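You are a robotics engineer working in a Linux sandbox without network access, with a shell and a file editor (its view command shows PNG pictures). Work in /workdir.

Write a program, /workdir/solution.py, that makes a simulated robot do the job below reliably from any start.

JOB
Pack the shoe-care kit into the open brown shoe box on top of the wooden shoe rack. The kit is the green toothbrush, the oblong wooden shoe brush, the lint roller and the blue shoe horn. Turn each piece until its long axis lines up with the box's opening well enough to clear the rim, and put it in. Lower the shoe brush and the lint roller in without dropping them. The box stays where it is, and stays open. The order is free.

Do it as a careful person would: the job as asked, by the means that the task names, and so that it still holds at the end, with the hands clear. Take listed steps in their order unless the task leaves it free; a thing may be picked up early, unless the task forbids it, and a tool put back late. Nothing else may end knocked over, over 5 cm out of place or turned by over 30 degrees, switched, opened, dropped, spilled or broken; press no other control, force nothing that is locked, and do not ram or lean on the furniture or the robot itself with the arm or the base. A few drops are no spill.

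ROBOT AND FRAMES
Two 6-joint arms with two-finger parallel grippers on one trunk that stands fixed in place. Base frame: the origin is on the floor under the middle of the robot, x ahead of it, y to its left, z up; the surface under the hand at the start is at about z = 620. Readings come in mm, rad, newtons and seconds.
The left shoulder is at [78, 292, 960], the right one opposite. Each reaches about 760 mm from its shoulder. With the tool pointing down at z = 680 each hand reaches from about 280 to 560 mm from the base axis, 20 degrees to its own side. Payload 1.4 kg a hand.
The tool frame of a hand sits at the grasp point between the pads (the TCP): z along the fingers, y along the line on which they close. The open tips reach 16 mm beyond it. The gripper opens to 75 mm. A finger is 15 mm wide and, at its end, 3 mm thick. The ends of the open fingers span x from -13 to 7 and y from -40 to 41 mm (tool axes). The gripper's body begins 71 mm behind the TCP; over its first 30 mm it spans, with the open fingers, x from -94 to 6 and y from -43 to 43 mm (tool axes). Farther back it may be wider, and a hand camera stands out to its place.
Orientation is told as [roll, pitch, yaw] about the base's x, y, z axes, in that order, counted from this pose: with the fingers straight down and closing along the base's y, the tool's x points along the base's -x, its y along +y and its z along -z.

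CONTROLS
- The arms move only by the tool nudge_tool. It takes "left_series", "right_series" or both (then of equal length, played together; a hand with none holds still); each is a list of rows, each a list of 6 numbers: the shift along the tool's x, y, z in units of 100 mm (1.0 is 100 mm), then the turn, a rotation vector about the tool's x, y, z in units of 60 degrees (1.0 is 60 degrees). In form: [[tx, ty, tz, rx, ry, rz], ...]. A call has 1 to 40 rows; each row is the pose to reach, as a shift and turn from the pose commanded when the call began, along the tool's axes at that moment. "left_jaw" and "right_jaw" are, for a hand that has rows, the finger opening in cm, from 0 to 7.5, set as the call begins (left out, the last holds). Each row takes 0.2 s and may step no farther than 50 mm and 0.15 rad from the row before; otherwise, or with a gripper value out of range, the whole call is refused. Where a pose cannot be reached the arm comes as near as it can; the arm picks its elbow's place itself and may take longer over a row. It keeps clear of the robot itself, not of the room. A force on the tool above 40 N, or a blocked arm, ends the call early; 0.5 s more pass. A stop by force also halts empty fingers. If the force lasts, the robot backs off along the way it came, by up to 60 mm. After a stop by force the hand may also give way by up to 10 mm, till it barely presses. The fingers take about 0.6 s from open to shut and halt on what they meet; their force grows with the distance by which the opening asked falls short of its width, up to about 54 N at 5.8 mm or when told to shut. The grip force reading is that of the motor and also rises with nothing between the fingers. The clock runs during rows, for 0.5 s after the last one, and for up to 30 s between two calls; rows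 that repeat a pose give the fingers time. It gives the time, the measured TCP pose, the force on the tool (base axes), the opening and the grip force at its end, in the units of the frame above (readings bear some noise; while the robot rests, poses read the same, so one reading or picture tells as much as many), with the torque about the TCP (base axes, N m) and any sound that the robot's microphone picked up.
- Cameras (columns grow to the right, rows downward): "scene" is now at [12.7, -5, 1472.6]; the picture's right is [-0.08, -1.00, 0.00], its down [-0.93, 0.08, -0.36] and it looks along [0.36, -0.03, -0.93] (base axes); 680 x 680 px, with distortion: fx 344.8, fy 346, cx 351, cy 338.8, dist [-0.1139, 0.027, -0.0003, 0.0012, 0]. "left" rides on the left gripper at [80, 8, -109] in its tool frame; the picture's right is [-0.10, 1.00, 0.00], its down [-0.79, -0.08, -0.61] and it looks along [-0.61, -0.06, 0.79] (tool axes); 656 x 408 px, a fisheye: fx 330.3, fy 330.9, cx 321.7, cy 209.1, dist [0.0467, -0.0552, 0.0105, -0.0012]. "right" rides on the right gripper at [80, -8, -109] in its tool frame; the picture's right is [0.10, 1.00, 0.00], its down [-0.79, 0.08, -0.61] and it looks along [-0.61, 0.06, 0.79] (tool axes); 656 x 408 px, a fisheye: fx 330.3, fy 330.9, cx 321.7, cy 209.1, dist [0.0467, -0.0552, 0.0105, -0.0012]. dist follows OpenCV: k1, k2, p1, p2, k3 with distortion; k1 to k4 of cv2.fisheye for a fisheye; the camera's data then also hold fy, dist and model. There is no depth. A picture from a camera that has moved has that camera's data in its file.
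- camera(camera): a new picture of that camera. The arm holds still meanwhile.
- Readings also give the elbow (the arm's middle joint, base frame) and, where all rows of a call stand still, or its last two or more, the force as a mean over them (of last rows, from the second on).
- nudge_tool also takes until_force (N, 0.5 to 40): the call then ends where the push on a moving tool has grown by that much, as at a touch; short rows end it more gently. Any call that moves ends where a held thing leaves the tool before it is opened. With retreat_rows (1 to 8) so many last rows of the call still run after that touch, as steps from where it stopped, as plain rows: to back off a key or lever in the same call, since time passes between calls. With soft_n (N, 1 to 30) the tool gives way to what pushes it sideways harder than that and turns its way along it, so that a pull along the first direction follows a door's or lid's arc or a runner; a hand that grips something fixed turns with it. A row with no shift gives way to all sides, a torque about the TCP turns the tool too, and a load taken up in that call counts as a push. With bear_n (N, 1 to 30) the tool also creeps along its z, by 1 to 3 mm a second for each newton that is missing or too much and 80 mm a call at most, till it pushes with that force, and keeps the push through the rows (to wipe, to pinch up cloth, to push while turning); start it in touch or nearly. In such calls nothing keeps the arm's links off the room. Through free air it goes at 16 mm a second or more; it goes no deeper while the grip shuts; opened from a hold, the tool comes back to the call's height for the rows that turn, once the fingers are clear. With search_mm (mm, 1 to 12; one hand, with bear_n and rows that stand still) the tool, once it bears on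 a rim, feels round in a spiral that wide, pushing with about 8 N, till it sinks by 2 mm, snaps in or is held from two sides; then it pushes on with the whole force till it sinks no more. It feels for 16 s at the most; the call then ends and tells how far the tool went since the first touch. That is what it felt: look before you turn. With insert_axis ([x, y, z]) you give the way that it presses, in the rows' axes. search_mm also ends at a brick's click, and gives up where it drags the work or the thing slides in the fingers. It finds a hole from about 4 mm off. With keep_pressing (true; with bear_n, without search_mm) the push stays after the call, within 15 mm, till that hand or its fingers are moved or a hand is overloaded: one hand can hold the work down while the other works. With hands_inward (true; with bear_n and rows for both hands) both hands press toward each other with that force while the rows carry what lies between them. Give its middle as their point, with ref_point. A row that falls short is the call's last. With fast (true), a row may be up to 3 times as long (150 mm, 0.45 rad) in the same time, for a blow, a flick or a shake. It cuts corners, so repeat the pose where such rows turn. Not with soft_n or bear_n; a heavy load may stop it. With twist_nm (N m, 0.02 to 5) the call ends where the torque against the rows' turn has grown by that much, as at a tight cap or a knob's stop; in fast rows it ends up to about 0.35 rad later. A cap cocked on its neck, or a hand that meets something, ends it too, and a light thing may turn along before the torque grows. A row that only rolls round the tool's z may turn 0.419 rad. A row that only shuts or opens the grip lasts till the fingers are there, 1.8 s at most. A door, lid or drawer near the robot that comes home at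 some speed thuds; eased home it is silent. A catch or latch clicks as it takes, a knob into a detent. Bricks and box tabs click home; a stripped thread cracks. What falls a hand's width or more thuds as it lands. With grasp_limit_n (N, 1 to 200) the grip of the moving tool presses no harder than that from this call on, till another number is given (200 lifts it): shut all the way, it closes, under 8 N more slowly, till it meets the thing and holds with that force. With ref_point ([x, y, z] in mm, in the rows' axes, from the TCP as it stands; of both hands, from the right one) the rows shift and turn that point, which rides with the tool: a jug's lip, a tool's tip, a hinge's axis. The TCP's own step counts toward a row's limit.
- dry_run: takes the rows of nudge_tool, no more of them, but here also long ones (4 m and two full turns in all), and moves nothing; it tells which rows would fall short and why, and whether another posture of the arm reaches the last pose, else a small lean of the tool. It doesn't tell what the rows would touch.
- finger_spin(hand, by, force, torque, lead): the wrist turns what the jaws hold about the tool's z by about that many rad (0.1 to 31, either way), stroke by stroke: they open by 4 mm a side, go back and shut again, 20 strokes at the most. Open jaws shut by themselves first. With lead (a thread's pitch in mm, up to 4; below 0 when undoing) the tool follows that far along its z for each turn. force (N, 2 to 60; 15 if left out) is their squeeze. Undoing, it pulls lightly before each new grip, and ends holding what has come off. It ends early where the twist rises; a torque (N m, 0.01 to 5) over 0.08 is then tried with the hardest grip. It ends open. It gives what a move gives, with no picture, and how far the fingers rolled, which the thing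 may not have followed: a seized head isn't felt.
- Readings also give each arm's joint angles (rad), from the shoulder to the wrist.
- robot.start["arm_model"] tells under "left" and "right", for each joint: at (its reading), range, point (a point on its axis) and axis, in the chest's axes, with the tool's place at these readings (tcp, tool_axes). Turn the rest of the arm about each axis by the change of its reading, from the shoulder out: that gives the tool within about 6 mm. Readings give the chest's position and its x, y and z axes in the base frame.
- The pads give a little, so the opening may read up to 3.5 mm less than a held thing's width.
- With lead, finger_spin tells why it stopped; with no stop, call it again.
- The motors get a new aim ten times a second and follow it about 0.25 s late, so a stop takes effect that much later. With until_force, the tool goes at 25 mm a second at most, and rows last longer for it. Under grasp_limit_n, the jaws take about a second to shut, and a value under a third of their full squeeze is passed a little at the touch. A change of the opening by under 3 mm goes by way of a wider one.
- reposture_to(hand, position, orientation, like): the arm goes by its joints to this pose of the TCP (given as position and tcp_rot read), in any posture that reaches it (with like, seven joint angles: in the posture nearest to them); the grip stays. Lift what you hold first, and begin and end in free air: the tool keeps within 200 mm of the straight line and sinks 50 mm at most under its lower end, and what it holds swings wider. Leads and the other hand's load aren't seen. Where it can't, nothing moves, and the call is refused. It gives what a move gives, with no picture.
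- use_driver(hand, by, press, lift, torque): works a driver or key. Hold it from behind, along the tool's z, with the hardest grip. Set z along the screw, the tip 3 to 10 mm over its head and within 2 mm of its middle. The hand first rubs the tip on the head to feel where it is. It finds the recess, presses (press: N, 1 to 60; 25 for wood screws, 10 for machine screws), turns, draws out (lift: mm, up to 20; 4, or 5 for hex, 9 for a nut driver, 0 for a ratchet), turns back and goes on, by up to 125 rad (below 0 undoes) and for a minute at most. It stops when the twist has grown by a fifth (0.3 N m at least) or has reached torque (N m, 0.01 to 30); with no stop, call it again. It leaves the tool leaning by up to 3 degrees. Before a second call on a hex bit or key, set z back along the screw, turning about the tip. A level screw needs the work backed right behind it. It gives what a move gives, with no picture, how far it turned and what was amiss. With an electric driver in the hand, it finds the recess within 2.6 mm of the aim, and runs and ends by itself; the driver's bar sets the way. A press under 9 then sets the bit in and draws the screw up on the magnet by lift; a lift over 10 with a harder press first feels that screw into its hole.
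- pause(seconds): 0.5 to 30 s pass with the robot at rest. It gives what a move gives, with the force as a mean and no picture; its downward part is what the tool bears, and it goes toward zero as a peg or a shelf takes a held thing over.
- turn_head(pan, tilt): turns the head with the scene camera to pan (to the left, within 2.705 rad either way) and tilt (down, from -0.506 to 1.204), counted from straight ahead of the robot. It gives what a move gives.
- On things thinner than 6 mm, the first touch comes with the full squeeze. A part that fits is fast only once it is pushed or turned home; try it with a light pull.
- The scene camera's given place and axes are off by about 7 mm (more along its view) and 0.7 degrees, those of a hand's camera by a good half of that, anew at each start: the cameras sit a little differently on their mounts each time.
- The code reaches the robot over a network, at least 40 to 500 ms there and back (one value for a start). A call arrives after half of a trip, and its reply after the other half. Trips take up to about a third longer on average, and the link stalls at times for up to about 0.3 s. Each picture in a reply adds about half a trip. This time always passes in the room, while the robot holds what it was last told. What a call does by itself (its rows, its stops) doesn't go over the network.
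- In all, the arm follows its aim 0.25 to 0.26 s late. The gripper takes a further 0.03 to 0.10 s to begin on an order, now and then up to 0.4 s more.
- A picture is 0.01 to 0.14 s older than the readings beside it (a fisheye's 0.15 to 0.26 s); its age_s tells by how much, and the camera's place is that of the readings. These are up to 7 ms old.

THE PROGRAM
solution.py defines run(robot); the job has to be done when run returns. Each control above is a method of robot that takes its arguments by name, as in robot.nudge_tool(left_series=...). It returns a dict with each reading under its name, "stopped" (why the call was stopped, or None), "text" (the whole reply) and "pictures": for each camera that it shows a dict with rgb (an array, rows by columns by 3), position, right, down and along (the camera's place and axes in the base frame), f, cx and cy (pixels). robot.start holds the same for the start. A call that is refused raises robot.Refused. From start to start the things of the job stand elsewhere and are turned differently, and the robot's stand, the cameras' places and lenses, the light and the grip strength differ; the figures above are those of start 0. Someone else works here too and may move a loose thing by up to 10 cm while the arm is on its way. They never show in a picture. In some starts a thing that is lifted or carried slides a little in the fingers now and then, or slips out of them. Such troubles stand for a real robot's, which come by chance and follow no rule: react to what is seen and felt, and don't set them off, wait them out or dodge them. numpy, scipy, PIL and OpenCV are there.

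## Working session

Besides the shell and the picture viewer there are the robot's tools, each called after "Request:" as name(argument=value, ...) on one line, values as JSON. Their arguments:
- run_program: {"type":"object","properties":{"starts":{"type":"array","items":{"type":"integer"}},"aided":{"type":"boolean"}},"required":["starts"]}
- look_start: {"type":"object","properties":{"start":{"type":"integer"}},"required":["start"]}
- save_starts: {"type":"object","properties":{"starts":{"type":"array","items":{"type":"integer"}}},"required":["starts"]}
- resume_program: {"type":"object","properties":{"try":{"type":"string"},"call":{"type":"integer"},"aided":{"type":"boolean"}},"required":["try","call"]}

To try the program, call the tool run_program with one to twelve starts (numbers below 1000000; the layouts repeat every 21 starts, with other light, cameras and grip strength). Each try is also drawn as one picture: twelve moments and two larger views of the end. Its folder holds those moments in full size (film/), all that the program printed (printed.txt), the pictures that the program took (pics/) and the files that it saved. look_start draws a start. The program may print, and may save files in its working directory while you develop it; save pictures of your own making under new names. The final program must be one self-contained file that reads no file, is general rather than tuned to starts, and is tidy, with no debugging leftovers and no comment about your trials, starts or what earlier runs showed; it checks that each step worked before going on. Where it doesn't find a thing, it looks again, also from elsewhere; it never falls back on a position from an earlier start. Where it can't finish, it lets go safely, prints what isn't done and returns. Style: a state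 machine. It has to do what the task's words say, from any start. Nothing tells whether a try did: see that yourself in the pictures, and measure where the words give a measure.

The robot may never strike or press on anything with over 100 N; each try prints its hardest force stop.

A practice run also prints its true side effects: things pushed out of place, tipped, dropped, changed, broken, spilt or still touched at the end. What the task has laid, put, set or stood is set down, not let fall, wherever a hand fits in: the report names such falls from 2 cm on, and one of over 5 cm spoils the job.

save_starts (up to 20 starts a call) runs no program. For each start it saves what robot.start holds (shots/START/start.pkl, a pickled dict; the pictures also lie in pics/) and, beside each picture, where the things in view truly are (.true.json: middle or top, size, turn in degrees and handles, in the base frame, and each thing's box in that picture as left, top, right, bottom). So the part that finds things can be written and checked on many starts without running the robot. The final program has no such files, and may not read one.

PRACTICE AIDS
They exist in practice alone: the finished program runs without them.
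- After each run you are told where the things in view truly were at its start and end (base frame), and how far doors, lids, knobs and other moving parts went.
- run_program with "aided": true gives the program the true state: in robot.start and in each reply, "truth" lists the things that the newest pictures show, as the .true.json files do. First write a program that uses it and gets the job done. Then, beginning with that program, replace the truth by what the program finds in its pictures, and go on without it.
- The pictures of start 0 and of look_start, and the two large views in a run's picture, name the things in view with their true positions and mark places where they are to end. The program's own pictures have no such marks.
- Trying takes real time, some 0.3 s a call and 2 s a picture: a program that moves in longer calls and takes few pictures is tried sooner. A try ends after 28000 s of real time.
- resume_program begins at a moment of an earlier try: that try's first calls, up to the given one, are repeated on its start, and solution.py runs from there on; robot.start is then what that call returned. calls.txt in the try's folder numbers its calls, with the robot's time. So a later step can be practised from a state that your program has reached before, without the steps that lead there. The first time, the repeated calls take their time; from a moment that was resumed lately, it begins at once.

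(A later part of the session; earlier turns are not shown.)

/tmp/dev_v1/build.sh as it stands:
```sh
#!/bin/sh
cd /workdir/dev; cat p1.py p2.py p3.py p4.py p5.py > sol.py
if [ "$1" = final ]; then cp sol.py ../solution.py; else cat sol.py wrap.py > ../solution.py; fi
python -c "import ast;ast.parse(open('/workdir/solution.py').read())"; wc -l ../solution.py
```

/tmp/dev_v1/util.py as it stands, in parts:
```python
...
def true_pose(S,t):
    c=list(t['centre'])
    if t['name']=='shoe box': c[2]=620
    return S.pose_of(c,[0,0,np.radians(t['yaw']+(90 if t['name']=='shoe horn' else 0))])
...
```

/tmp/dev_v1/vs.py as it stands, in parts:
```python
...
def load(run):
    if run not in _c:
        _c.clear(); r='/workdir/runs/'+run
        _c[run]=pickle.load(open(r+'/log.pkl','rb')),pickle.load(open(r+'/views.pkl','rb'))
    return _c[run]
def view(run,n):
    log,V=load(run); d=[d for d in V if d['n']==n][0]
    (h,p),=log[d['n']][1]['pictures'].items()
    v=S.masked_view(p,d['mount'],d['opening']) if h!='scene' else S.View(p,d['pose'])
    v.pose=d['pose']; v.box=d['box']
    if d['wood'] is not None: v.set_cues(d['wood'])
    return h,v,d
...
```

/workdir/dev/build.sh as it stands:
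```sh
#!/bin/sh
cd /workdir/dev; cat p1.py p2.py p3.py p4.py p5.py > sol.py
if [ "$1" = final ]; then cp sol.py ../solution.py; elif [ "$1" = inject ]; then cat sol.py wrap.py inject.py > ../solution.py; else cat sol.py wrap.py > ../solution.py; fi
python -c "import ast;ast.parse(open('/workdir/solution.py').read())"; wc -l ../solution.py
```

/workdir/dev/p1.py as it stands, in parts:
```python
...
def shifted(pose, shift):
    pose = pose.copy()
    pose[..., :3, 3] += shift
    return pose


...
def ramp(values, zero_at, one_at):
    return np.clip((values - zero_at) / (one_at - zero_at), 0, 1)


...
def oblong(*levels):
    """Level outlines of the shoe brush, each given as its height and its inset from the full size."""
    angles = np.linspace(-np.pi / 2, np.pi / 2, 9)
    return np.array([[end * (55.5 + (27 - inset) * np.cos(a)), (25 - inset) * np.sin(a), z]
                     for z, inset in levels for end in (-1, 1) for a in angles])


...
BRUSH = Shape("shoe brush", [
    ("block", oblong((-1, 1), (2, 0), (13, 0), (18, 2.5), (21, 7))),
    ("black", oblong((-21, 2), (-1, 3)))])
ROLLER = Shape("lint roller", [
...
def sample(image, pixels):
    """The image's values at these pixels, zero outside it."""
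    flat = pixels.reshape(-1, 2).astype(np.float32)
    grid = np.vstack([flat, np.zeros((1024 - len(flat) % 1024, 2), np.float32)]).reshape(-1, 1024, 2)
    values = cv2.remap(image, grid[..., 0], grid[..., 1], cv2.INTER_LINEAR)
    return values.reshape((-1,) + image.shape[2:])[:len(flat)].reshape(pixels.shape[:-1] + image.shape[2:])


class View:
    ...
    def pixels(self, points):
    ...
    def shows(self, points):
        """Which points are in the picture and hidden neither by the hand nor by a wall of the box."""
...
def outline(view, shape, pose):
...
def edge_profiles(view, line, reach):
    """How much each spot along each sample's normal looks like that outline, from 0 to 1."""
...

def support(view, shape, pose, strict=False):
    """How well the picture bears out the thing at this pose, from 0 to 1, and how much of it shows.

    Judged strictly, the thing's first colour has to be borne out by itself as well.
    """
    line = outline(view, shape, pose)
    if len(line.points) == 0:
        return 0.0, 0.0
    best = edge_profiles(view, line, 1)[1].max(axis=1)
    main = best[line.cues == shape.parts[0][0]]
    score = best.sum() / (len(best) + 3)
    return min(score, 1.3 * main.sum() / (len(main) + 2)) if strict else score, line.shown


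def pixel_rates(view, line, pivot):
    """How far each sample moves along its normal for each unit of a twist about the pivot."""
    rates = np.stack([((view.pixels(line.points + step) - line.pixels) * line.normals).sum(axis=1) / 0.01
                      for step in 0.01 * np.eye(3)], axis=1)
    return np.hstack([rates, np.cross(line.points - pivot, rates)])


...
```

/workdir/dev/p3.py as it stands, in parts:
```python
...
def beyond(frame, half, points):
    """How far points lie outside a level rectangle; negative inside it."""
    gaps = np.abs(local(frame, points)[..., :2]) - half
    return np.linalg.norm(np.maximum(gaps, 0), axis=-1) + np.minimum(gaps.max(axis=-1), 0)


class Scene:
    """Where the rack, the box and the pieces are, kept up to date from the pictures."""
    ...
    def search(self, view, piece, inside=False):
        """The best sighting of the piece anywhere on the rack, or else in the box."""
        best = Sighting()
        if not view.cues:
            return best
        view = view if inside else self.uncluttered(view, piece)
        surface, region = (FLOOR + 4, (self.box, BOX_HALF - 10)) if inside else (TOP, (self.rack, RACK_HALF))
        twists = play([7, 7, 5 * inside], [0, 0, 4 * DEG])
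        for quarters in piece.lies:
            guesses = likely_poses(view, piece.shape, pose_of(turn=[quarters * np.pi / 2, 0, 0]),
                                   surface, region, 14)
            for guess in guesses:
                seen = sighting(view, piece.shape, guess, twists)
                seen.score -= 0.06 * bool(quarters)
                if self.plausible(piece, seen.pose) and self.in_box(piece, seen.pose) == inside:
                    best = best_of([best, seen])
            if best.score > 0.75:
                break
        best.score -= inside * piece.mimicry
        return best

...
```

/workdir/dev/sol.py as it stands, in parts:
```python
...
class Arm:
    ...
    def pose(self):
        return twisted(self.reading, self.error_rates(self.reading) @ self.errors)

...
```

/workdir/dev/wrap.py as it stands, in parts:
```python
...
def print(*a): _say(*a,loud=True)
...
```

```bash
cd /workdir/dev; cat > ed.py <<'E'
def sub(f,a,b):
    s=open(f).read(); assert s.count(a)==1,(f,a,s.count(a)); open(f,'w').write(s.replace(a,b))
def between(f,a,b,new):
    s=open(f).read(); i=s.index(a); j=s.index(b,i) if b else len(s); open(f,'w').write(s[:i]+new+s[j:])
E
python - <<'E'
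from ed import *
sub('p1.py','("black", oblong((-21, 2), (-1, 3)))','("black", oblong((-21, 7), (-14, 3), (-1, 3)))')
between('p1.py','def support(','def pixel_rates','''def fringe(view, line):
    """How clearly bristles show as a band darker than their block and the ground, from 0 to 1."""
    bristles, block = line.cues == "black", line.cues == "block"
    if bristles.sum() < 6 or not block.any():
        return 0.35
    steps = np.arange(-3, 6.1, 0.5)
    light = sample(view.tones, line.pixels[:, None] + steps[:, None] * line.normals[:, None])[..., 0]
    beside = np.minimum(light[bristles][:, steps > 2].max(axis=1), np.median(light[block, 0]))
    depths = beside - light[bristles][:, steps < 1.5].min(axis=1)
    return ramp(np.sort(depths)[-8:].mean(), 0.15, 0.5)


def support(view, shape, pose, strict=False):
    """How well the picture bears out the thing at this pose, from 0 to 1, and how much of it shows.

    Judged strictly, its first colour has to be borne out by itself as well, and the shoe brush,
    which a shadow on wood can pass for, has to show its bristles.
    """
    line = outline(view, shape, pose)
    if len(line.points) == 0:
        return 0.0, 0.0
    best = edge_profiles(view, line, 1)[1].max(axis=1)
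    weights = np.where(line.cues == "black", 0.3, 1.0)
    score = best @ weights / (weights.sum() + 3)
    if strict:
        main = best[line.cues == shape.parts[0][0]]
        score = min(score, 1.3 * main.sum() / (len(main) + 2))
        if shape is BRUSH:
            score *= 0.72 + 0.45 * fringe(view, line)
    return score, line.shown


''')
sub('p3.py','''        best.score -= inside * piece.mimicry
''','')
E
./build.sh
cat > t36.py <<'E'
# brush search: present/absent, rack/box, head/hand
from vs import *
import os
from multiprocessing import Pool
def job(run):
    res=[]
    log,V=load(run); tr=open('../runs/'+run+'/trace.txt').read().split('\n')
    conf=[int(tr[i+3].split()[0][1:]) for i,l in enumerate(tr) if 'CONFIRM' in l]
    heads=[d['n'] for d in V if 'mount' not in d]; hands=[d['n'] for d in V if 'mount' in d and d['tool'][2,3]>780 and d['opening']>70]
    app=[int(l.split()[0][1:]) for l in tr if 'track shoe brush' in l][1:3]
    for n,inside in [(heads[0],0),(heads[-1],0),(heads[0],1),(heads[-1],1)]+[(n,0) for n in hands[:2]+app]+[(n,1) for n in conf[-2:]]:
        try: h,v,d=view(run,n)
        except IndexError: continue
        if not v.cues: continue
        sc=S.Scene(); sc.rack,sc.box=d['rack'],d['box']; T={}
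        for tag,r in log[:n+1]:
            for t in r.get('truth',[]): T[t['name']]=t
        if 'shoe brush' not in T: continue
        off=d['box'][:2,3]-T['shoe box']['centre'][:2]
        for o in sc.pieces[:3]:
            if o.name in T: o.pose=S.shifted(true_pose(S,T[o.name]),np.r_[off,0])
        p=sc.pieces[3]; c=np.array(T[p.name]['centre'],float); c[:2]+=off
        there=(S.beyond(sc.box,S.BOX_HALF,c)<0)==bool(inside) and v.shows(c[None]+[0,0,20])[0]
        s=sc.search(v,p,bool(inside))
        if s.pose is None: continue
        e=np.linalg.norm(s.pose[:2,3]-c[:2])
        res.append((('scene' if h=='scene' else 'hand','box' if inside else 'rack','there' if there else 'absent'),'%.2f%s%s'%(s.score,'!' if there and e>20 else '','' if s.pose[2,2]>.9 else 'q'),run,n,s.shown,e))
    return res
if __name__=='__main__':
    cv2.setNumThreads(1)
    runs=[r for r in sorted(os.listdir('../runs')) if r.startswith(('010','011','012','013'))]
    with Pool(2) as p: R=sum(p.map(job,runs,1),[])
    pickle.dump(R,open('/tmp/t36.pkl','wb'))
    for k in sorted({r[0] for r in R}): print(k,' '.join(sorted(r[1] for r in R if r[0]==k)))
E
time OMP_NUM_THREADS=1 python t36.py
```

```text
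1689 ../solution.py
('hand', 'box', 'absent') 0.37 0.41q 0.45q 0.46 0.46q 0.46q 0.46q 0.47q 0.50 0.51q 0.51q 0.51q 0.52q 0.54q 0.54q 0.54q 0.55 0.55q 0.55q 0.57q 0.58q 0.59 0.59q 0.59q 0.59q 0.60q 0.61q 0.61q 0.63q 0.64 0.65 0.65 0.65 0.67q 0.69 0.69 0.69q 0.69q 0.70 0.73q 0.75q 0.79q
('hand', 'box', 'there') 0.62!q 0.69q 0.75 0.75 0.75 0.75 0.75!q 0.76 0.76 0.77 0.77 0.77 0.77 0.77 0.77 0.78 0.78 0.78 0.78 0.78 0.79 0.79 0.80 0.80 0.80 0.80 0.80 0.80 0.80 0.81 0.81 0.81 0.81 0.81q 0.82 0.82 0.82 0.83
('hand', 'rack', 'absent') 0.36q 0.41q 0.46q 0.48
('hand', 'rack', 'there') 0.39 0.48 0.50 0.52! 0.57 0.58 0.58 0.59 0.59 0.60 0.60 0.60 0.61 0.61 0.62 0.62 0.62 0.62 0.63 0.63 0.63 0.63 0.63 0.63 0.64 0.64 0.64 0.64 0.64 0.65 0.65 0.66 0.67 0.67 0.67 0.67 0.67 0.67 0.68 0.69 0.69 0.69 0.69 0.69 0.69 0.69 0.70 0.70 0.70 0.70 0.70 0.70 0.70 0.70 0.70 0.70 0.71 0.71 0.71 0.71 0.71 0.71 0.71 0.71 0.71 0.71 0.71 0.72 0.72 0.72 0.72 0.72 0.72 0.72 0.72 0.72 0.72 0.72 0.72 0.72 0.72 0.73 0.73 0.73 0.73 0.73 0.73 0.73 0.73 0.74 0.74 0.74 0.74 0.74 0.74 0.75 0.75 0.75 0.75 0.75 0.76 0.76 0.76 0.77 0.77 0.77 0.78 0.78 0.78 0.79 0.79 0.81 0.83 0.83 0.84 0.85 0.86 0.88 0.89 0.89 0.89 0.90 0.90 0.91 0.92 0.92 0.93 0.93 0.94 0.94 0.95 0.96 0.96 0.96 0.96 0.97 0.97 0.97 0.98 0.98 0.99 0.99 1.00 1.00 1.01 1.01 1.01 1.01 1.03 1.03 1.04 1.04 1.04 1.04 1.04 1.05
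('scene', 'box', 'absent') 0.61q 0.61q 0.62q 0.62q 0.65q 0.66q 0.66q 0.67q 0.69q 0.71q 0.73q 0.73q 0.73q 0.74q 0.74q 0.75q 0.75q 0.76q 0.77q 0.78q 0.78q 0.80q 0.80q 0.80q 0.80q 0.80q 0.81q 0.83q 0.84q 0.84q 0.85q 0.85q 0.86q 0.86q 0.87q 0.87q 0.87q 0.88q 0.89q 0.89q
('scene', 'box', 'there') 0.77 0.80 0.81 0.84 0.86 0.90q 0.95 0.95q 1.04 1.05 1.07 1.07 1.07 1.07 1.07 1.08 1.08 1.08 1.08 1.09 1.09 1.09 1.09 1.09 1.09 1.09 1.09 1.09 1.09 1.09 1.09 1.09 1.09 1.10 1.10 1.11 1.11 1.11 1.11 1.11
('scene', 'rack', 'absent') 0.41 0.41 0.42 0.42 0.43 0.44 0.44 0.44 0.44 0.44 0.44 0.45 0.45q 0.45q 0.46q 0.47 0.47 0.47q 0.47q 0.48 0.48q 0.48q 0.48q 0.49 0.51 0.51q 0.51q 0.51q 0.51q 0.51q 0.52q 0.53 0.53q 0.54 0.54q 0.54q 0.55 0.57 0.61 0.61
('scene', 'rack', 'there') 0.74 0.81 0.85 0.86 0.87 0.88 0.88 0.90 0.90 0.90 0.91 0.92 0.92 0.92 0.92 0.93 0.94 0.95 0.95 0.96 0.96 0.97 0.97 0.97 0.97 0.98 0.98 0.98 0.99 0.99 0.99 0.99 0.99 0.99 1.00 1.01 1.01 1.02 1.02 1.03
real	7m38.142s
user	14m46.664s
sys	0m1.713s
```

```bash
cd /workdir/dev; ls -la p?.py ed.py; grep -n "fringe\|mimicry" p?.py; cp p?.py /tmp/ 2>/dev/null; sed -n 1,45p p3.py
```

```text
-rw-r--r-- 1 agent agent   239 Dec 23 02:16 ed.py
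-rw-r--r-- 1 agent agent 25865 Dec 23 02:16 p1.py
-rw-r--r-- 1 agent agent 11081 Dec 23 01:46 p2.py
-rw-r--r-- 1 agent agent  9983 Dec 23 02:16 p3.py
-rw-r--r-- 1 agent agent 14406 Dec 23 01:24 p4.py
-rw-r--r-- 1 agent agent 13973 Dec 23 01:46 p5.py
p1.py:351:def fringe(view, line):
p1.py:379:            score *= 0.72 + 0.45 * fringe(view, line)
p3.py:15:    mimicry: float = 0.0                    # support that the bare cardboard may lend its outline
p3.py:161:        if best.score - inside * piece.mimicry > LIKELY and self.plausible(piece, best.pose):


# ----------------------------------------------------------------------------------------- scene

@dataclass(eq=False)
class Piece:
    """A piece of the kit: how it may be gripped, and what is known of it."""
    shape: Shape
    bulk: list                              # balls that fill it, each as x and radius
    grips: tuple                            # first, best and last x at which to grip it
    widths: list                            # its width there, each as x and width
    roll_limit: float                       # how far the hand may lean across it
    tip_height: float                       # of the fingertips over the surface, 0 for a flat piece
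    lies: tuple = (0,)                      # quarter turns about its length in which it may lie
    mimicry: float = 0.0                    # support that the bare cardboard may lend its outline
    pose: np.ndarray = None
    packed: bool = False
    tries: int = 0

    def __post_init__(self):
        stations, radii = np.array(self.bulk, float).T
        self.centres, self.radii = np.outer(stations, [1, 0, 0]), radii
        self.middle = np.average(self.centres, axis=0, weights=radii ** 2)[None]
        self.name, self.tall = self.shape.name, self.tip_height > 0

    def width(self, stations):
        return np.interp(stations, *np.array(self.widths).T)


def kit():
    """The pieces in the order of packing: the flat ones first, since the others may rest on them."""
    return [
        Piece(HORN, [(-74, 23), (-52, 24), (-28, 22), (-4, 19), (20, 17), (42, 14), (64, 12), (85, 10)],
              (-65, -30, 30), [(-60, 49), (-30, 45), (0, 38), (40, 29)], 16 * DEG, 0),
        Piece(TOOTHBRUSH, [(x, 7) for x in range(-88, 89, 16)],
              (-65, -30, 15), [(-35, 14.5), (0, 11), (50, 7)], 20 * DEG, 0),
        Piece(ROLLER, [(-96, 14), (-72, 15), (-48, 14), (-24, 12), (0, 14), (30, 26), (59, 26), (88, 26)],
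              (-85, -45, -25), [(-70, 29), (-48, 28), (-20, 23)], 45 * DEG, 11),
        Piece(BRUSH, [(x, 25) for x in (-57, -34, -11, 11, 34, 57)],
              (-35, 0, 35), [(0, 50)], 16 * DEG, 16, (0, 1, 2, 3), 0.27)]


def beyond(frame, half, points):
    """How far points lie outside a level rectangle; negative inside it."""
    gaps = np.abs(local(frame, points)[..., :2]) - half
```

```bash
cd /workdir/dev && wc -l p?.py wrap.py inject.py && cat p1.py
```

```text
  548 p1.py
  229 p2.py
  202 p3.py
  284 p4.py
  341 p5.py
   85 wrap.py
   31 inject.py
 1720 total
"""Pack the shoe-care kit into the open shoe box on the shoe rack.

Outline models of the rack, the box and the four pieces are fitted to the pictures. The same fits
calibrate each hand, whose true pose differs from its readings. Grips, places in the box and the
ways between them are planned against a model of the hand, and a state machine carries them out.

Lengths are in mm and angles in rad. A pose is a 4 x 4 matrix; a twist is a shift and a rotation
vector, both along the base axes.
"""
import copy
import enum
import itertools
from dataclasses import dataclass

import cv2
import numpy as np
from scipy.spatial.transform import Rotation

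DEG = np.pi / 180
TOP = 620.0                                 # height of the rack's top
RACK_HALF = np.array([161.0, 375.0])
BOX_HALF = np.array([154.5, 94.5])
BOX_HEIGHT = 116.5
CARD = 2.5                                  # thickness of the box's walls and floor
FLOOR, RIM = TOP + CARD, TOP + BOX_HEIGHT
UP = np.array([0.0, 0.0, 1.0])
FINGERS_DOWN = np.diag([-1.0, 1.0, -1.0, 1.0])
LIKELY, CERTAIN = 0.48, 0.66                # degrees of support in a picture


# ---------------------------------------------------------------------------------------- poses

def pose_of(position=(0, 0, 0), turn=(0, 0, 0)):
    """The pose, or stack of poses, with this position and rotation vector."""
    position, turn = np.broadcast_arrays(np.array(position, float), np.array(turn, float))
    pose = np.tile(np.eye(4), position.shape[:-1] + (1, 1))
    rotations = Rotation.from_rotvec(turn.reshape(-1, 3).copy()).as_matrix()
    pose[..., :3, :3] = rotations.reshape(position.shape + (3,))
    pose[..., :3, 3] = position
    return pose


def shifted(pose, shift):
    pose = pose.copy()
    pose[..., :3, 3] += shift
    return pose


def twisted(pose, twist, pivot=None):
    """The pose turned about the pivot (its own origin if there is none), then shifted."""
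    pivot = pose[:3, 3] if pivot is None else pivot
    return pose_of(pivot + twist[:3], twist[3:]) @ shifted(pose, -pivot)


def twist_between(start, end):
    turn = Rotation.from_matrix(end[:3, :3] @ start[:3, :3].T).as_rotvec()
    return np.r_[end[:3, 3] - start[:3, 3], turn]


def carry(pose, points):
    """Points given in the frame of a pose, or of each of a stack of poses, in the outer frame."""
    return points @ np.swapaxes(pose[..., :3, :3], -1, -2) + pose[..., None, :3, 3]


def local(pose, points):
    return (points - pose[:3, 3]) @ pose[:3, :3]


def heading(pose):
    return np.arctan2(pose[..., 1, 0], pose[..., 0, 0])


def unit(vectors):
    return vectors / (np.linalg.norm(vectors, axis=-1, keepdims=True) + 1e-12)


def ramp(values, zero_at, one_at):
    return np.clip((values - zero_at) / (one_at - zero_at), 0, 1)


def play(shift, turn, axes=np.eye(3)):
    """Twists that span a pose's uncertainty: these shifts along, and turns about, the given axes."""
    twists = np.kron(np.eye(2), axes) * np.r_[shift, turn]
    return twists[:, np.r_[shift, turn] > 0]


def flat_play(shift, turn):
    return play([shift, shift, 0], [0, 0, turn])


HEAD_SWAY = play([6, 6, 8], [0.5 * DEG] * 3)


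# --------------------------------------------------------------------------------------- shapes

@dataclass(eq=False)
class Shape:
    """A thing as a list of convex parts, each a colour cue with its corner points."""
    name: str
    parts: list
    spacing: float = 4.0                    # between the samples on its outline

    def __post_init__(self):
        self.points = np.vstack([corners for _, corners in self.parts])

    def placed(self, pose):
        return [carry(pose, corners) for _, corners in self.parts]

    def lying(self, pose, surface=TOP):
        """The pose raised or lowered until the thing rests on the surface."""
        lowest = carry(pose, self.points)[..., 2].min(axis=-1)
        return shifted(pose, np.multiply.outer(surface - lowest, UP))


def slab(half, *heights):
    return np.array([[x * half[0], y * half[1], z] for z in heights for x in (-1, 1) for y in (-1, 1)])


def tube(*stations):
    """Elliptic rings along x, each given as x, half width, bottom and top."""
    angles = np.arange(16) * np.pi / 8
    return np.array([[x, half * np.cos(a), (low + high + (high - low) * np.sin(a)) / 2]
                     for x, half, low, high in stations for a in angles])


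def rod(*stations):
    """Round rings along x, each given as x and radius."""
    return tube(*[(x, radius, -radius, radius) for x, radius in stations])


def trough(*stations):
    """Hollow sections along x, each given as x, half width, bottom and the height of the edges."""
    return np.array([[x, half * s, low + (high - low) * s * s]
                     for x, half, low, high in stations for s in (-1, -0.6, 0, 0.6, 1)])


def oblong(*levels):
    """Level outlines of the shoe brush, each given as its height and its inset from the full size."""
    angles = np.linspace(-np.pi / 2, np.pi / 2, 9)
    return np.array([[end * (55.5 + (27 - inset) * np.cos(a)), (25 - inset) * np.sin(a), z]
                     for z, inset in levels for end in (-1, 1) for a in angles])


def fingers(opening):
    """The two fingers in the tool frame, as the hand's camera sees them."""
    def section(side, z, back, front, thickness):
        return [[back, side * opening / 2, z], [front, side * opening / 2, z],
                [back, side * (opening / 2 + 0.6 * thickness), z],
                [front, side * (opening / 2 + thickness), z]]
    sections = [(16, -4, 6.4, 2.7), (-13, -25.5, 8, 6.8), (-49.5, -58, 7.7, 22.3), (-62, -70, 7.7, 22.3)]
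    return Shape("fingers", [("steel", np.array(sum((section(side, *s) for s in part), [])))
                             for side in (-1, 1) for part in (sections[:2], sections[1:])], 2.0)


RACK = Shape("rack", [("wood", slab(RACK_HALF, 0))], 8.0)
BOX = Shape("shoe box", [("card", slab(BOX_HALF, BOX_HEIGHT)), ("brown", slab(BOX_HALF, 0, BOX_HEIGHT))], 7.0)
BRUSH = Shape("shoe brush", [
    ("block", oblong((-1, 1), (2, 0), (13, 0), (18, 2.5), (21, 7))),
    ("black", oblong((-21, 7), (-14, 3), (-1, 3)))])
ROLLER = Shape("lint roller", [
    ("white", rod((9, 25.5), (108, 25.5))),
    ("grey", rod((-109.5, 2), (-107.5, 7), (-103, 11), (-96, 13.3), (-70, 14.7), (-48, 14), (-20, 11))),
    ("grey", rod((-20, 11), (8, 14.3))),
    ("grey", rod((8, 25.5), (9, 25.5)))])
HORN = Shape("shoe horn", [
    ("blue", trough((-95, 13, -8, -3), (-90, 19.5, -8, 2), (-80, 23.5, -8, 7), (-60, 24.5, -8, 8),
                    (-30, 22.5, -8, 5), (0, 19, -8, 1), (40, 14.3, -8, -2))),
    ("blue", trough((40, 14.3, -8, -2), (78, 11.5, -8, -4), (90, 7.5, -8, -5), (95, 2, -8, -6)))])
TOOTHBRUSH = Shape("toothbrush", [
    ("green", tube((-70, 6.8, -8.5, 1), (-35, 7.4, -8.5, 2), (0, 5.5, -8, 0.5))),
    ("pale", tube((-95, 2.5, -6, -2), (-90, 5.5, -8, 0), (-70, 6.8, -8.5, 1))),
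    ("pale", tube((0, 5.5, -8, 0.5), (52, 3.3, -7, -1))),
    ("pale", tube((52, 3.3, -7, -1), (68, 6, -8, 7), (90, 6, -8, 7), (95, 3, -7, -1)))], 3.0)


# --------------------------------------------------------------------------------------- vision

def camera_pose(picture):
    pose = pose_of(picture["position"])
    axes = np.array([picture["right"], picture["down"], picture["along"]], float).T
    pose[:3, :3] = Rotation.from_matrix(axes).as_matrix()
    return pose


def sample(image, pixels):
    """The image's values at these pixels, zero outside it."""
    flat = pixels.reshape(-1, 2).astype(np.float32)
    grid = np.vstack([flat, np.zeros((1024 - len(flat) % 1024, 2), np.float32)]).reshape(-1, 1024, 2)
    values = cv2.remap(image, grid[..., 0], grid[..., 1], cv2.INTER_LINEAR)
    return values.reshape((-1,) + image.shape[2:])[:len(flat)].reshape(pixels.shape[:-1] + image.shape[2:])


class View:
    """A picture with the pose of its camera and with what is known to hide things in it."""

    def __init__(self, picture, pose):
        self.picture, self.pose = picture, pose
        self.box, self.sure = None, False
        logs = np.log(cv2.GaussianBlur(picture["rgb"].astype(np.float32), (0, 0), 0.8) + 4)
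        red, green, blue = np.moveaxis(logs, 2, 0)
        self.tones = np.dstack([logs.mean(axis=2), red - blue, green - (red + blue) / 2])
        self.contrast = self.tones * np.float32([1, 1.3, 2])
        self.free = np.zeros(red.shape, np.float32)
        self.free[3:-3, 3:-3] = 1
        if picture["model"] == "fisheye":
            rows, columns = np.indices(red.shape)
            self.free[np.hypot(columns - picture["cx"], rows - picture["cy"]) > 1.04 * picture["f"]] = 0
        self.cues = {}

    def pixels(self, points):
        x, y, z = np.moveaxis(local(self.pose, points), -1, 0)
        k, radius = self.picture["dist"], np.hypot(x, y) + 1e-9
        angle = np.minimum(np.arctan2(radius, z), 1.2)
        if self.picture["model"] == "fisheye":
            scale = angle * np.polyval([k[3], k[2], k[1], k[0], 1], angle ** 2) / radius
            x, y = x * scale, y * scale
        else:
            x, y = x * np.tan(angle) / radius, y * np.tan(angle) / radius
            square = x * x + y * y
            scale = np.polyval([k[4], k[1], k[0], 1], square)
            x, y = (x * scale + 2 * k[2] * x * y + k[3] * (square + 2 * x * x),
                    y * scale + 2 * k[3] * x * y + k[2] * (square + 2 * y * y))
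        return np.stack([self.picture["cx"] + self.picture["f"] * x,
                         self.picture["cy"] + self.picture["fy"] * y], axis=-1)

    def shows(self, points):
        """Which points are in the picture and hidden neither by the hand nor by a wall of the box."""
        shown = sample(self.free, self.pixels(points)) > 0.9
        if self.box is not None:
            start = local(self.box, points)
            ray = local(self.box, self.pose[:3, 3]) - start
            for axis, side in itertools.product((0, 1), (-1, 1)):
                share = (side * BOX_HALF[axis] - start[..., axis]) / (ray[..., axis] + 1e-9)
                hit = start + share[..., None] * ray
                shown &= ~((share * np.linalg.norm(ray, axis=-1) > 5) & (share < 1)
                           & (np.abs(hit[..., 1 - axis]) < BOX_HALF[1 - axis] + 3)
                           & (hit[..., 2] < BOX_HEIGHT + 3))
        return shown

    def without(self, things, margin=3):
        """A copy of the view in which these parts, each a set of corner points, are masked out."""
        hidden = np.zeros(self.free.shape, np.uint8)
        for corners in things:
            points = hull_samples(self.pose[:3, 3], corners, 3.0)[0]
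            cv2.fillPoly(hidden, [self.pixels(points).round().astype(np.int32)], 1)
        view = copy.copy(self)
        view.free = self.free * (cv2.dilate(hidden, np.ones((2 * margin + 1,) * 2)) == 0)
        return view

    def wood_tone(self, rack):
        """The colour of the rack's top in this picture, or None if too little of it shows."""
        grid = np.mgrid[-150:151:5, -365:366:5, 0:1].reshape(3, -1).T
        points = carry(rack, grid)
        if self.box is not None:
            points = points[(np.abs(local(self.box, points)[:, :2]) > BOX_HALF + 15).any(axis=1)]
        tones = sample(self.tones, self.pixels(points[self.shows(points)]))
        if len(tones) < 600:
            return None
        return np.median(tones[tones[:, 1] > np.percentile(tones[:, 1], 70) - 0.15], axis=0)

    def set_cues(self, wood):
        """Rate each pixel from 0 to 1 for each colour, judged against the tone of the rack's wood."""
        light, warm, green = np.moveaxis(self.tones - np.float32(wood), 2, 0)
        plain = ramp(warm, -0.16, -0.28) * ramp(warm, -0.75, -0.6) * ramp(green, 0.14, 0.07)
        brown = ramp(warm, -0.3, -0.17)
        self.cues = {
            "blue": ramp(warm, -0.55, -0.8),
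            "green": ramp(green, 0.08, 0.18) * ramp(warm, 0.05, -0.1),
            "white": plain * ramp(light, -0.4, 0.1),
            "pale": ramp(warm, -0.1, -0.25) * ramp(warm, -0.75, -0.6) * ramp(light, -0.8, -0.4),
            "grey": plain * ramp(light, -1.2, -0.8) * ramp(light, 0.6, 0.4),
            "black": ramp(light, -0.4, -0.9),
            "steel": ramp(light, 0.2, -0.2),
            "wood": brown * ramp(light, -1.1, -0.7),
            "block": brown * ramp(light, -1.3, -0.9) * (1 - 0.8 * ramp(light, -0.15, -0.03)),
            "card": brown * (0.6 + 0.4 * ramp(green, 0.0, 0.05)),
            "brown": brown,
        }


def hull_samples(eye, corners, spacing):
    """Evenly spread points round a convex part's silhouette, with its directions there."""
    spots = (corners[:, :2] - eye[:2]) / np.maximum(eye[2] - corners[:, 2:], 2)
    order = cv2.convexHull(spots.astype(np.float32), returnPoints=False).ravel()
    ring = corners[np.r_[order, order[0]]]
    sides = np.diff(ring, axis=0)
    way = np.r_[0, np.cumsum(np.linalg.norm(sides, axis=1))]
    marks = np.arange(spacing / 2, way[-1], spacing)
    side = np.searchsorted(way, marks) - 1
    directions = unit(sides[side])
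    return ring[side] + directions * (marks - way[side])[:, None], directions, spots[order]


@dataclass
class Outline:
    """The visible samples of a thing's outline: place, pixel, outward normal and colour inside."""
    points: np.ndarray
    pixels: np.ndarray
    normals: np.ndarray
    cues: np.ndarray
    shown: float                            # share of the whole outline that is visible


def outline(view, shape, pose):
    eye = view.pose[:3, 3]
    parts = [(cue, carry(pose, corners)) for cue, corners in shape.parts]
    parts.sort(key=lambda part: np.linalg.norm(part[1].mean(axis=0) - eye))
    hulls = [hull_samples(eye, corners, shape.spacing) for _, corners in parts]
    points, directions = (np.vstack([hull[i] for hull in hulls]) for i in (0, 1))
    owner = np.repeat(np.arange(len(parts)), [len(hull[0]) for hull in hulls])
    cues = np.array([cue for cue, _ in parts] + [""])

    def flat(at):
        return (at[:, :2] - eye[:2]) / np.maximum(eye[2] - at[:, 2:], 2)

    def nearest_part(spots):
        found = np.full(len(spots), len(parts))
        for number in reversed(range(len(parts))):
            ring = hulls[number][2]
            sides, rays = np.roll(ring, -1, axis=0) - ring, spots[:, None] - ring
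            found[(sides[:, 0] * rays[..., 1] >= sides[:, 1] * rays[..., 0]).all(axis=1)] = number
        return found

    spots = flat(points)
    outward = unit(flat(points + 0.1 * directions) - spots) @ [[0, -1], [1, 0]]
    outward *= 0.7 / np.maximum(eye[2] - points[:, 2:], 2)
    edge = (nearest_part(spots - outward) == owner) & (cues[nearest_part(spots + outward)] != cues[owner])
    keep = edge & view.shows(points)
    points, directions = points[keep], directions[keep]
    pixels = view.pixels(points)
    normals = unit(view.pixels(points + 0.1 * directions) - pixels) @ [[0, 1], [-1, 0]]
    return Outline(points, pixels, normals, cues[owner[keep]], keep.sum() / max(edge.sum(), 1))


def edge_profiles(view, line, reach):
    """How much each spot along each sample's normal looks like that outline, from 0 to 1."""
    steps = np.arange(-np.ceil(reach) - 1.5, np.ceil(reach) + 1.6, 0.5)
    across = line.pixels[:, None] + steps[:, None] * line.normals[:, None]
    along = line.normals[:, None] @ [[0, -1], [1, 0]]
    tones = sum(sample(view.contrast, across + k * along) for k in (-3, -1.5, 0, 1.5, 3)) / 5
    jump = np.linalg.norm(tones[:, 6:] - tones[:, :-6], axis=-1)
    jump = (jump / np.where(line.cues == "block", 0.07, 0.125)[:, None]) ** 1.5
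    inside = np.zeros_like(jump)
    for cue in set(line.cues):
        mine = line.cues == cue
        inside[mine] = sample(view.cues[cue], across[mine, :-6] - 0.5 * line.normals[mine, None])
    clear = sample(view.free, across[:, 3:-3])
    return steps[3:-3], jump / (jump + 1) * (0.1 + 0.9 * inside) * clear


def fringe(view, line):
    """How clearly bristles show as a band darker than their block and the ground, from 0 to 1."""
    bristles, block = line.cues == "black", line.cues == "block"
    if bristles.sum() < 6 or not block.any():
        return 0.35
    steps = np.arange(-3, 6.1, 0.5)
    light = sample(view.tones, line.pixels[:, None] + steps[:, None] * line.normals[:, None])[..., 0]
    beside = np.minimum(light[bristles][:, steps > 2].max(axis=1), np.median(light[block, 0]))
    depths = beside - light[bristles][:, steps < 1.5].min(axis=1)
    return ramp(np.sort(depths)[-8:].mean(), 0.15, 0.5)


def support(view, shape, pose, strict=False):
    """How well the picture bears out the thing at this pose, from 0 to 1, and how much of it shows.

    Judged strictly, its first colour has to be borne out by itself as well, and the shoe brush,
    which a shadow on wood can pass for, has to show its bristles.
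    """
    line = outline(view, shape, pose)
    if len(line.points) == 0:
        return 0.0, 0.0
    best = edge_profiles(view, line, 1)[1].max(axis=1)
    weights = np.where(line.cues == "black", 0.3, 1.0)
    score = best @ weights / (weights.sum() + 3)
    if strict:
        main = best[line.cues == shape.parts[0][0]]
        score = min(score, 1.3 * main.sum() / (len(main) + 2))
        if shape is BRUSH:
            score *= 0.72 + 0.45 * fringe(view, line)
    return score, line.shown


def pixel_rates(view, line, pivot):
    """How far each sample moves along its normal for each unit of a twist about the pivot."""
    rates = np.stack([((view.pixels(line.points + step) - line.pixels) * line.normals).sum(axis=1) / 0.01
                      for step in 0.01 * np.eye(3)], axis=1)
    return np.hstack([rates, np.cross(line.points - pivot, rates)])


def best_offset(steps, profiles, rates):
    """The parameters, drawn ever closer from their prior, that lay the outlines best on edges."""
    draws = np.random.default_rng(0)
    rows = np.arange(len(profiles))[:, None]
    centre, spread = np.zeros(rates.shape[1]), 1.2 * np.eye(rates.shape[1])
    for blur in (0.08, 0.05, 0.03, 0.02, 0.01):
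        soft = cv2.GaussianBlur(profiles, (0, 1), max(1.0, blur * len(steps) / 2))
        trials = centre + draws.standard_normal((1500, len(centre))) @ spread.T
        columns = np.clip(2 * (rates @ trials.T - steps[0]), 0, len(steps) - 1).round().astype(int)
        merit = soft[rows, columns].mean(axis=0) - 0.003 * (trials ** 2).sum(axis=1)
        best = trials[np.argsort(-merit)[:30]]
        centre = best[:10].mean(axis=0)
        spread = np.linalg.cholesky(1.3 * np.cov(best.T) + 1e-4 * np.eye(len(centre)))
    return centre


def fit(view, bodies, sway=np.zeros((6, 0)), pivot=np.zeros(3), wide=False):
    """Fit outlines to a picture, moving each (shape, pose, play) and, by its sway, the camera.

    The view's pose is updated. Returns the fitted poses, and the camera's parameters (in units of
    its sway) with their covariance. A wide fit first searches the whole range of the play.
    """
    camera = view.pose
    ends = np.cumsum([sway.shape[1]] + [twists.shape[1] for _, _, twists in bodies])
    spans = [slice(a, b) for a, b in zip(ends, ends[1:])]
    state, certainty = np.zeros(ends[-1]), np.eye(ends[-1])

    def current_poses():
        view.pose = twisted(camera, sway @ state[:ends[0]], pivot)
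        return [twisted(pose, twists @ state[span]) for (_, pose, twists), span in zip(bodies, spans)]

    distance = np.linalg.norm(bodies[0][1][:3, 3] - camera[:3, 3])
    zoom = min(view.picture["f"] / distance, 1.6)
    for millimetres in ([None] if wide else []) + [9, 6, 4, 2.5, 2, 2]:
        lines, blocks = [], []
        for (shape, _, twists), span, pose in zip(bodies, spans, current_poses()):
            lines.append(outline(view, shape, pose))
            block = np.zeros((len(lines[-1].points), len(state)))
            block[:, :ends[0]] = -pixel_rates(view, lines[-1], pivot) @ sway
            block[:, span] = pixel_rates(view, lines[-1], pose[:3, 3]) @ twists
            blocks.append(block)
        rates = np.vstack(blocks)
        if len(rates) < 8:
            break
        if millimetres is None:
            reach = np.clip(2.5 * np.linalg.norm(rates, axis=1).mean(), 6, 70)
        else:
            reach = max(2.0, millimetres * zoom)
        found = [edge_profiles(view, line, reach) for line in lines if len(line.points)]
        steps, profiles = found[0][0], np.vstack([profile for _, profile in found])
        if millimetres is None:
            state = best_offset(steps, profiles, rates)
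            continue
        picks = (profiles * np.exp(-0.25 * (steps / reach) ** 2)).argmax(axis=1)
        gaps, strength = steps[picks], profiles[np.arange(len(picks)), picks]
        change = np.zeros(len(state))
        for _ in range(4):
            weights = strength ** 2 / (1 + ((gaps - rates @ change) / (0.35 * reach)) ** 2) / 3
            certainty = rates.T @ (weights[:, None] * rates) + np.eye(len(state))
            change = np.linalg.solve(certainty, rates.T @ (weights * gaps) - state)
        state = state + change
    return current_poses(), state[:ends[0]], np.linalg.inv(certainty)[:ends[0], :ends[0]]


def edge_field(image):
    """The strength and direction of the edges in an image, as a vector at twice their angle."""
    dx, dy = (cv2.Sobel(image, -1, k, 1 - k).reshape(image.shape[:2] + (-1,)) for k in (1, 0))
    return np.dstack([(dx * dx - dy * dy).sum(axis=2), 2 * (dx * dy).sum(axis=2)])


def likely_poses(view, shape, lie, surface, region, count, headings=None):
    """Poses of the thing in this lie, its middle in the region (frame and half size), best first.

    The picture is laid flat at the height of each colour of the thing and matched with its plan.
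    """
    frame, half = region
    lie = shape.lying(lie, surface)
    cell = 6.0 if shape in (RACK, BOX) else 3.0
    margin = int(np.linalg.norm(shape.points[:, :2], axis=1).max() / cell) + 6
    xs, ys = (cell * np.arange(-int(h / cell) - margin, int(h / cell) + margin + 1) for h in half)
    ground = carry(frame, np.stack(np.meshgrid(xs, ys, [0.0], indexing="ij"), axis=-1)[:, :, 0])
    layers = []
    for cue in dict.fromkeys(cue for cue, _ in shape.parts):
        parts = [carry(lie, corners) for colour, corners in shape.parts if colour == cue]
        ground[..., 2] = np.vstack(parts)[:, 2].mean()
        pixels, shown = view.pixels(ground), view.shows(ground)
        colour = sample(view.cues[cue], pixels) * shown
        if not layers:
            edges = cv2.GaussianBlur(edge_field(sample(view.contrast, pixels)), (0, 0), 0.8)
            edges *= shown[..., None] / (np.linalg.norm(edges, axis=2, keepdims=True) + 0.06)
        layers.append((parts, colour))

    headings = np.arange(0, 360, 7.5) * DEG if headings is None else headings
    merits = []
    for angle in headings:
        merit, turn = 0, pose_of(turn=angle * UP)
        for number, (parts, colour) in enumerate(layers):
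            body = np.zeros((2 * margin + 1,) * 2, np.uint8)
            for corners in parts:
                cells = (carry(turn, corners)[:, 1::-1] / cell + margin) * 8
                cv2.fillConvexPoly(body, cv2.convexHull(cells.round().astype(np.int32)), 1, shift=3)
            halo = cv2.dilate(body, np.ones((9, 9))) - cv2.dilate(body, np.ones((3, 3)))
            plan = np.float32(body / body.sum() - 0.7 * halo / halo.sum())
            merit += cv2.filter2D(colour, -1, plan) * (0.5 if number else 1.0)
            if number == 0:
                border = edge_field(cv2.GaussianBlur(np.float32(body), (0, 0), 0.8))
                border /= np.linalg.norm(border, axis=2).sum()
                merit += 1.5 * sum(cv2.filter2D(edges[..., k], -1, border[..., k]) for k in (0, 1))
        merits.append(merit[margin:-margin, margin:-margin])
    merits = np.array(merits)

    poses = []
    for _ in range(count):
        k, i, j = np.unravel_index(merits.argmax(), merits.shape)
        poses.append(frame @ pose_of([xs[i + margin], ys[j + margin], -frame[2, 3]], headings[k] * UP) @ lie)
        alike = np.cos(headings - headings[k]) > np.cos(20 * DEG)
        merits[alike, max(i - 5, 0):i + 6, max(j - 5, 0):j + 6] = -np.inf
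    return poses


@dataclass
class Sighting:
    pose: np.ndarray = None
    score: float = 0.0
    shown: float = 0.0

    @property
    def rank(self):
        """The score, with a bonus for sightings that don't rely on parts being hidden."""
        return self.score + 0.25 * self.shown


def sighting(view, shape, guess, twists, expected=False):
    """The thing as it shows near a guess. Where it is expected, the fit is wide and judged leniently."""
    (pose,), _, _ = fit(view, [(shape, guess, twists)], wide=expected)
    score, shown = support(view, shape, pose, strict=not expected)
    return Sighting(pose, score * (0.4 + 0.6 * ramp(shown, 0.05, 0.3)), shown)


def best_of(sightings):
    return max(sightings, key=lambda seen: seen.rank, default=Sighting())


def masked_view(picture, mount, opening):
    """A hand camera's picture, placed as if the tool stood at the origin, with the hand masked out."""
    rail = slab([60, 70], -60, -100) - [53, 0, 0]
    hand = fingers(opening).placed(FINGERS_DOWN) + [carry(FINGERS_DOWN, rail)]
    return View(picture, FINGERS_DOWN @ mount).without(hand, 5)


def fitted_mount(picture, mount, opening):
    """The camera's true place on the hand, from where the fingers show, and the support for it."""
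    view = View(picture, FINGERS_DOWN @ mount)
    view.free[int(picture["cy"] + 0.25 * picture["f"]):] = 0
    shape = fingers(opening)
    middles = view.pixels(carry(FINGERS_DOWN, np.array([[0, s * (opening / 2 + 4), -40] for s in (-1, 1)])))
    view.set_cues(sample(view.tones, middles).mean(axis=0) + [0.5, 0, 0])
    fit(view, [(shape, FINGERS_DOWN, np.zeros((6, 0)))], play([5, 3.5, 6], [0, 0, 0]), wide=True)
    return FINGERS_DOWN @ view.pose, support(view, shape, FINGERS_DOWN)[0]
```

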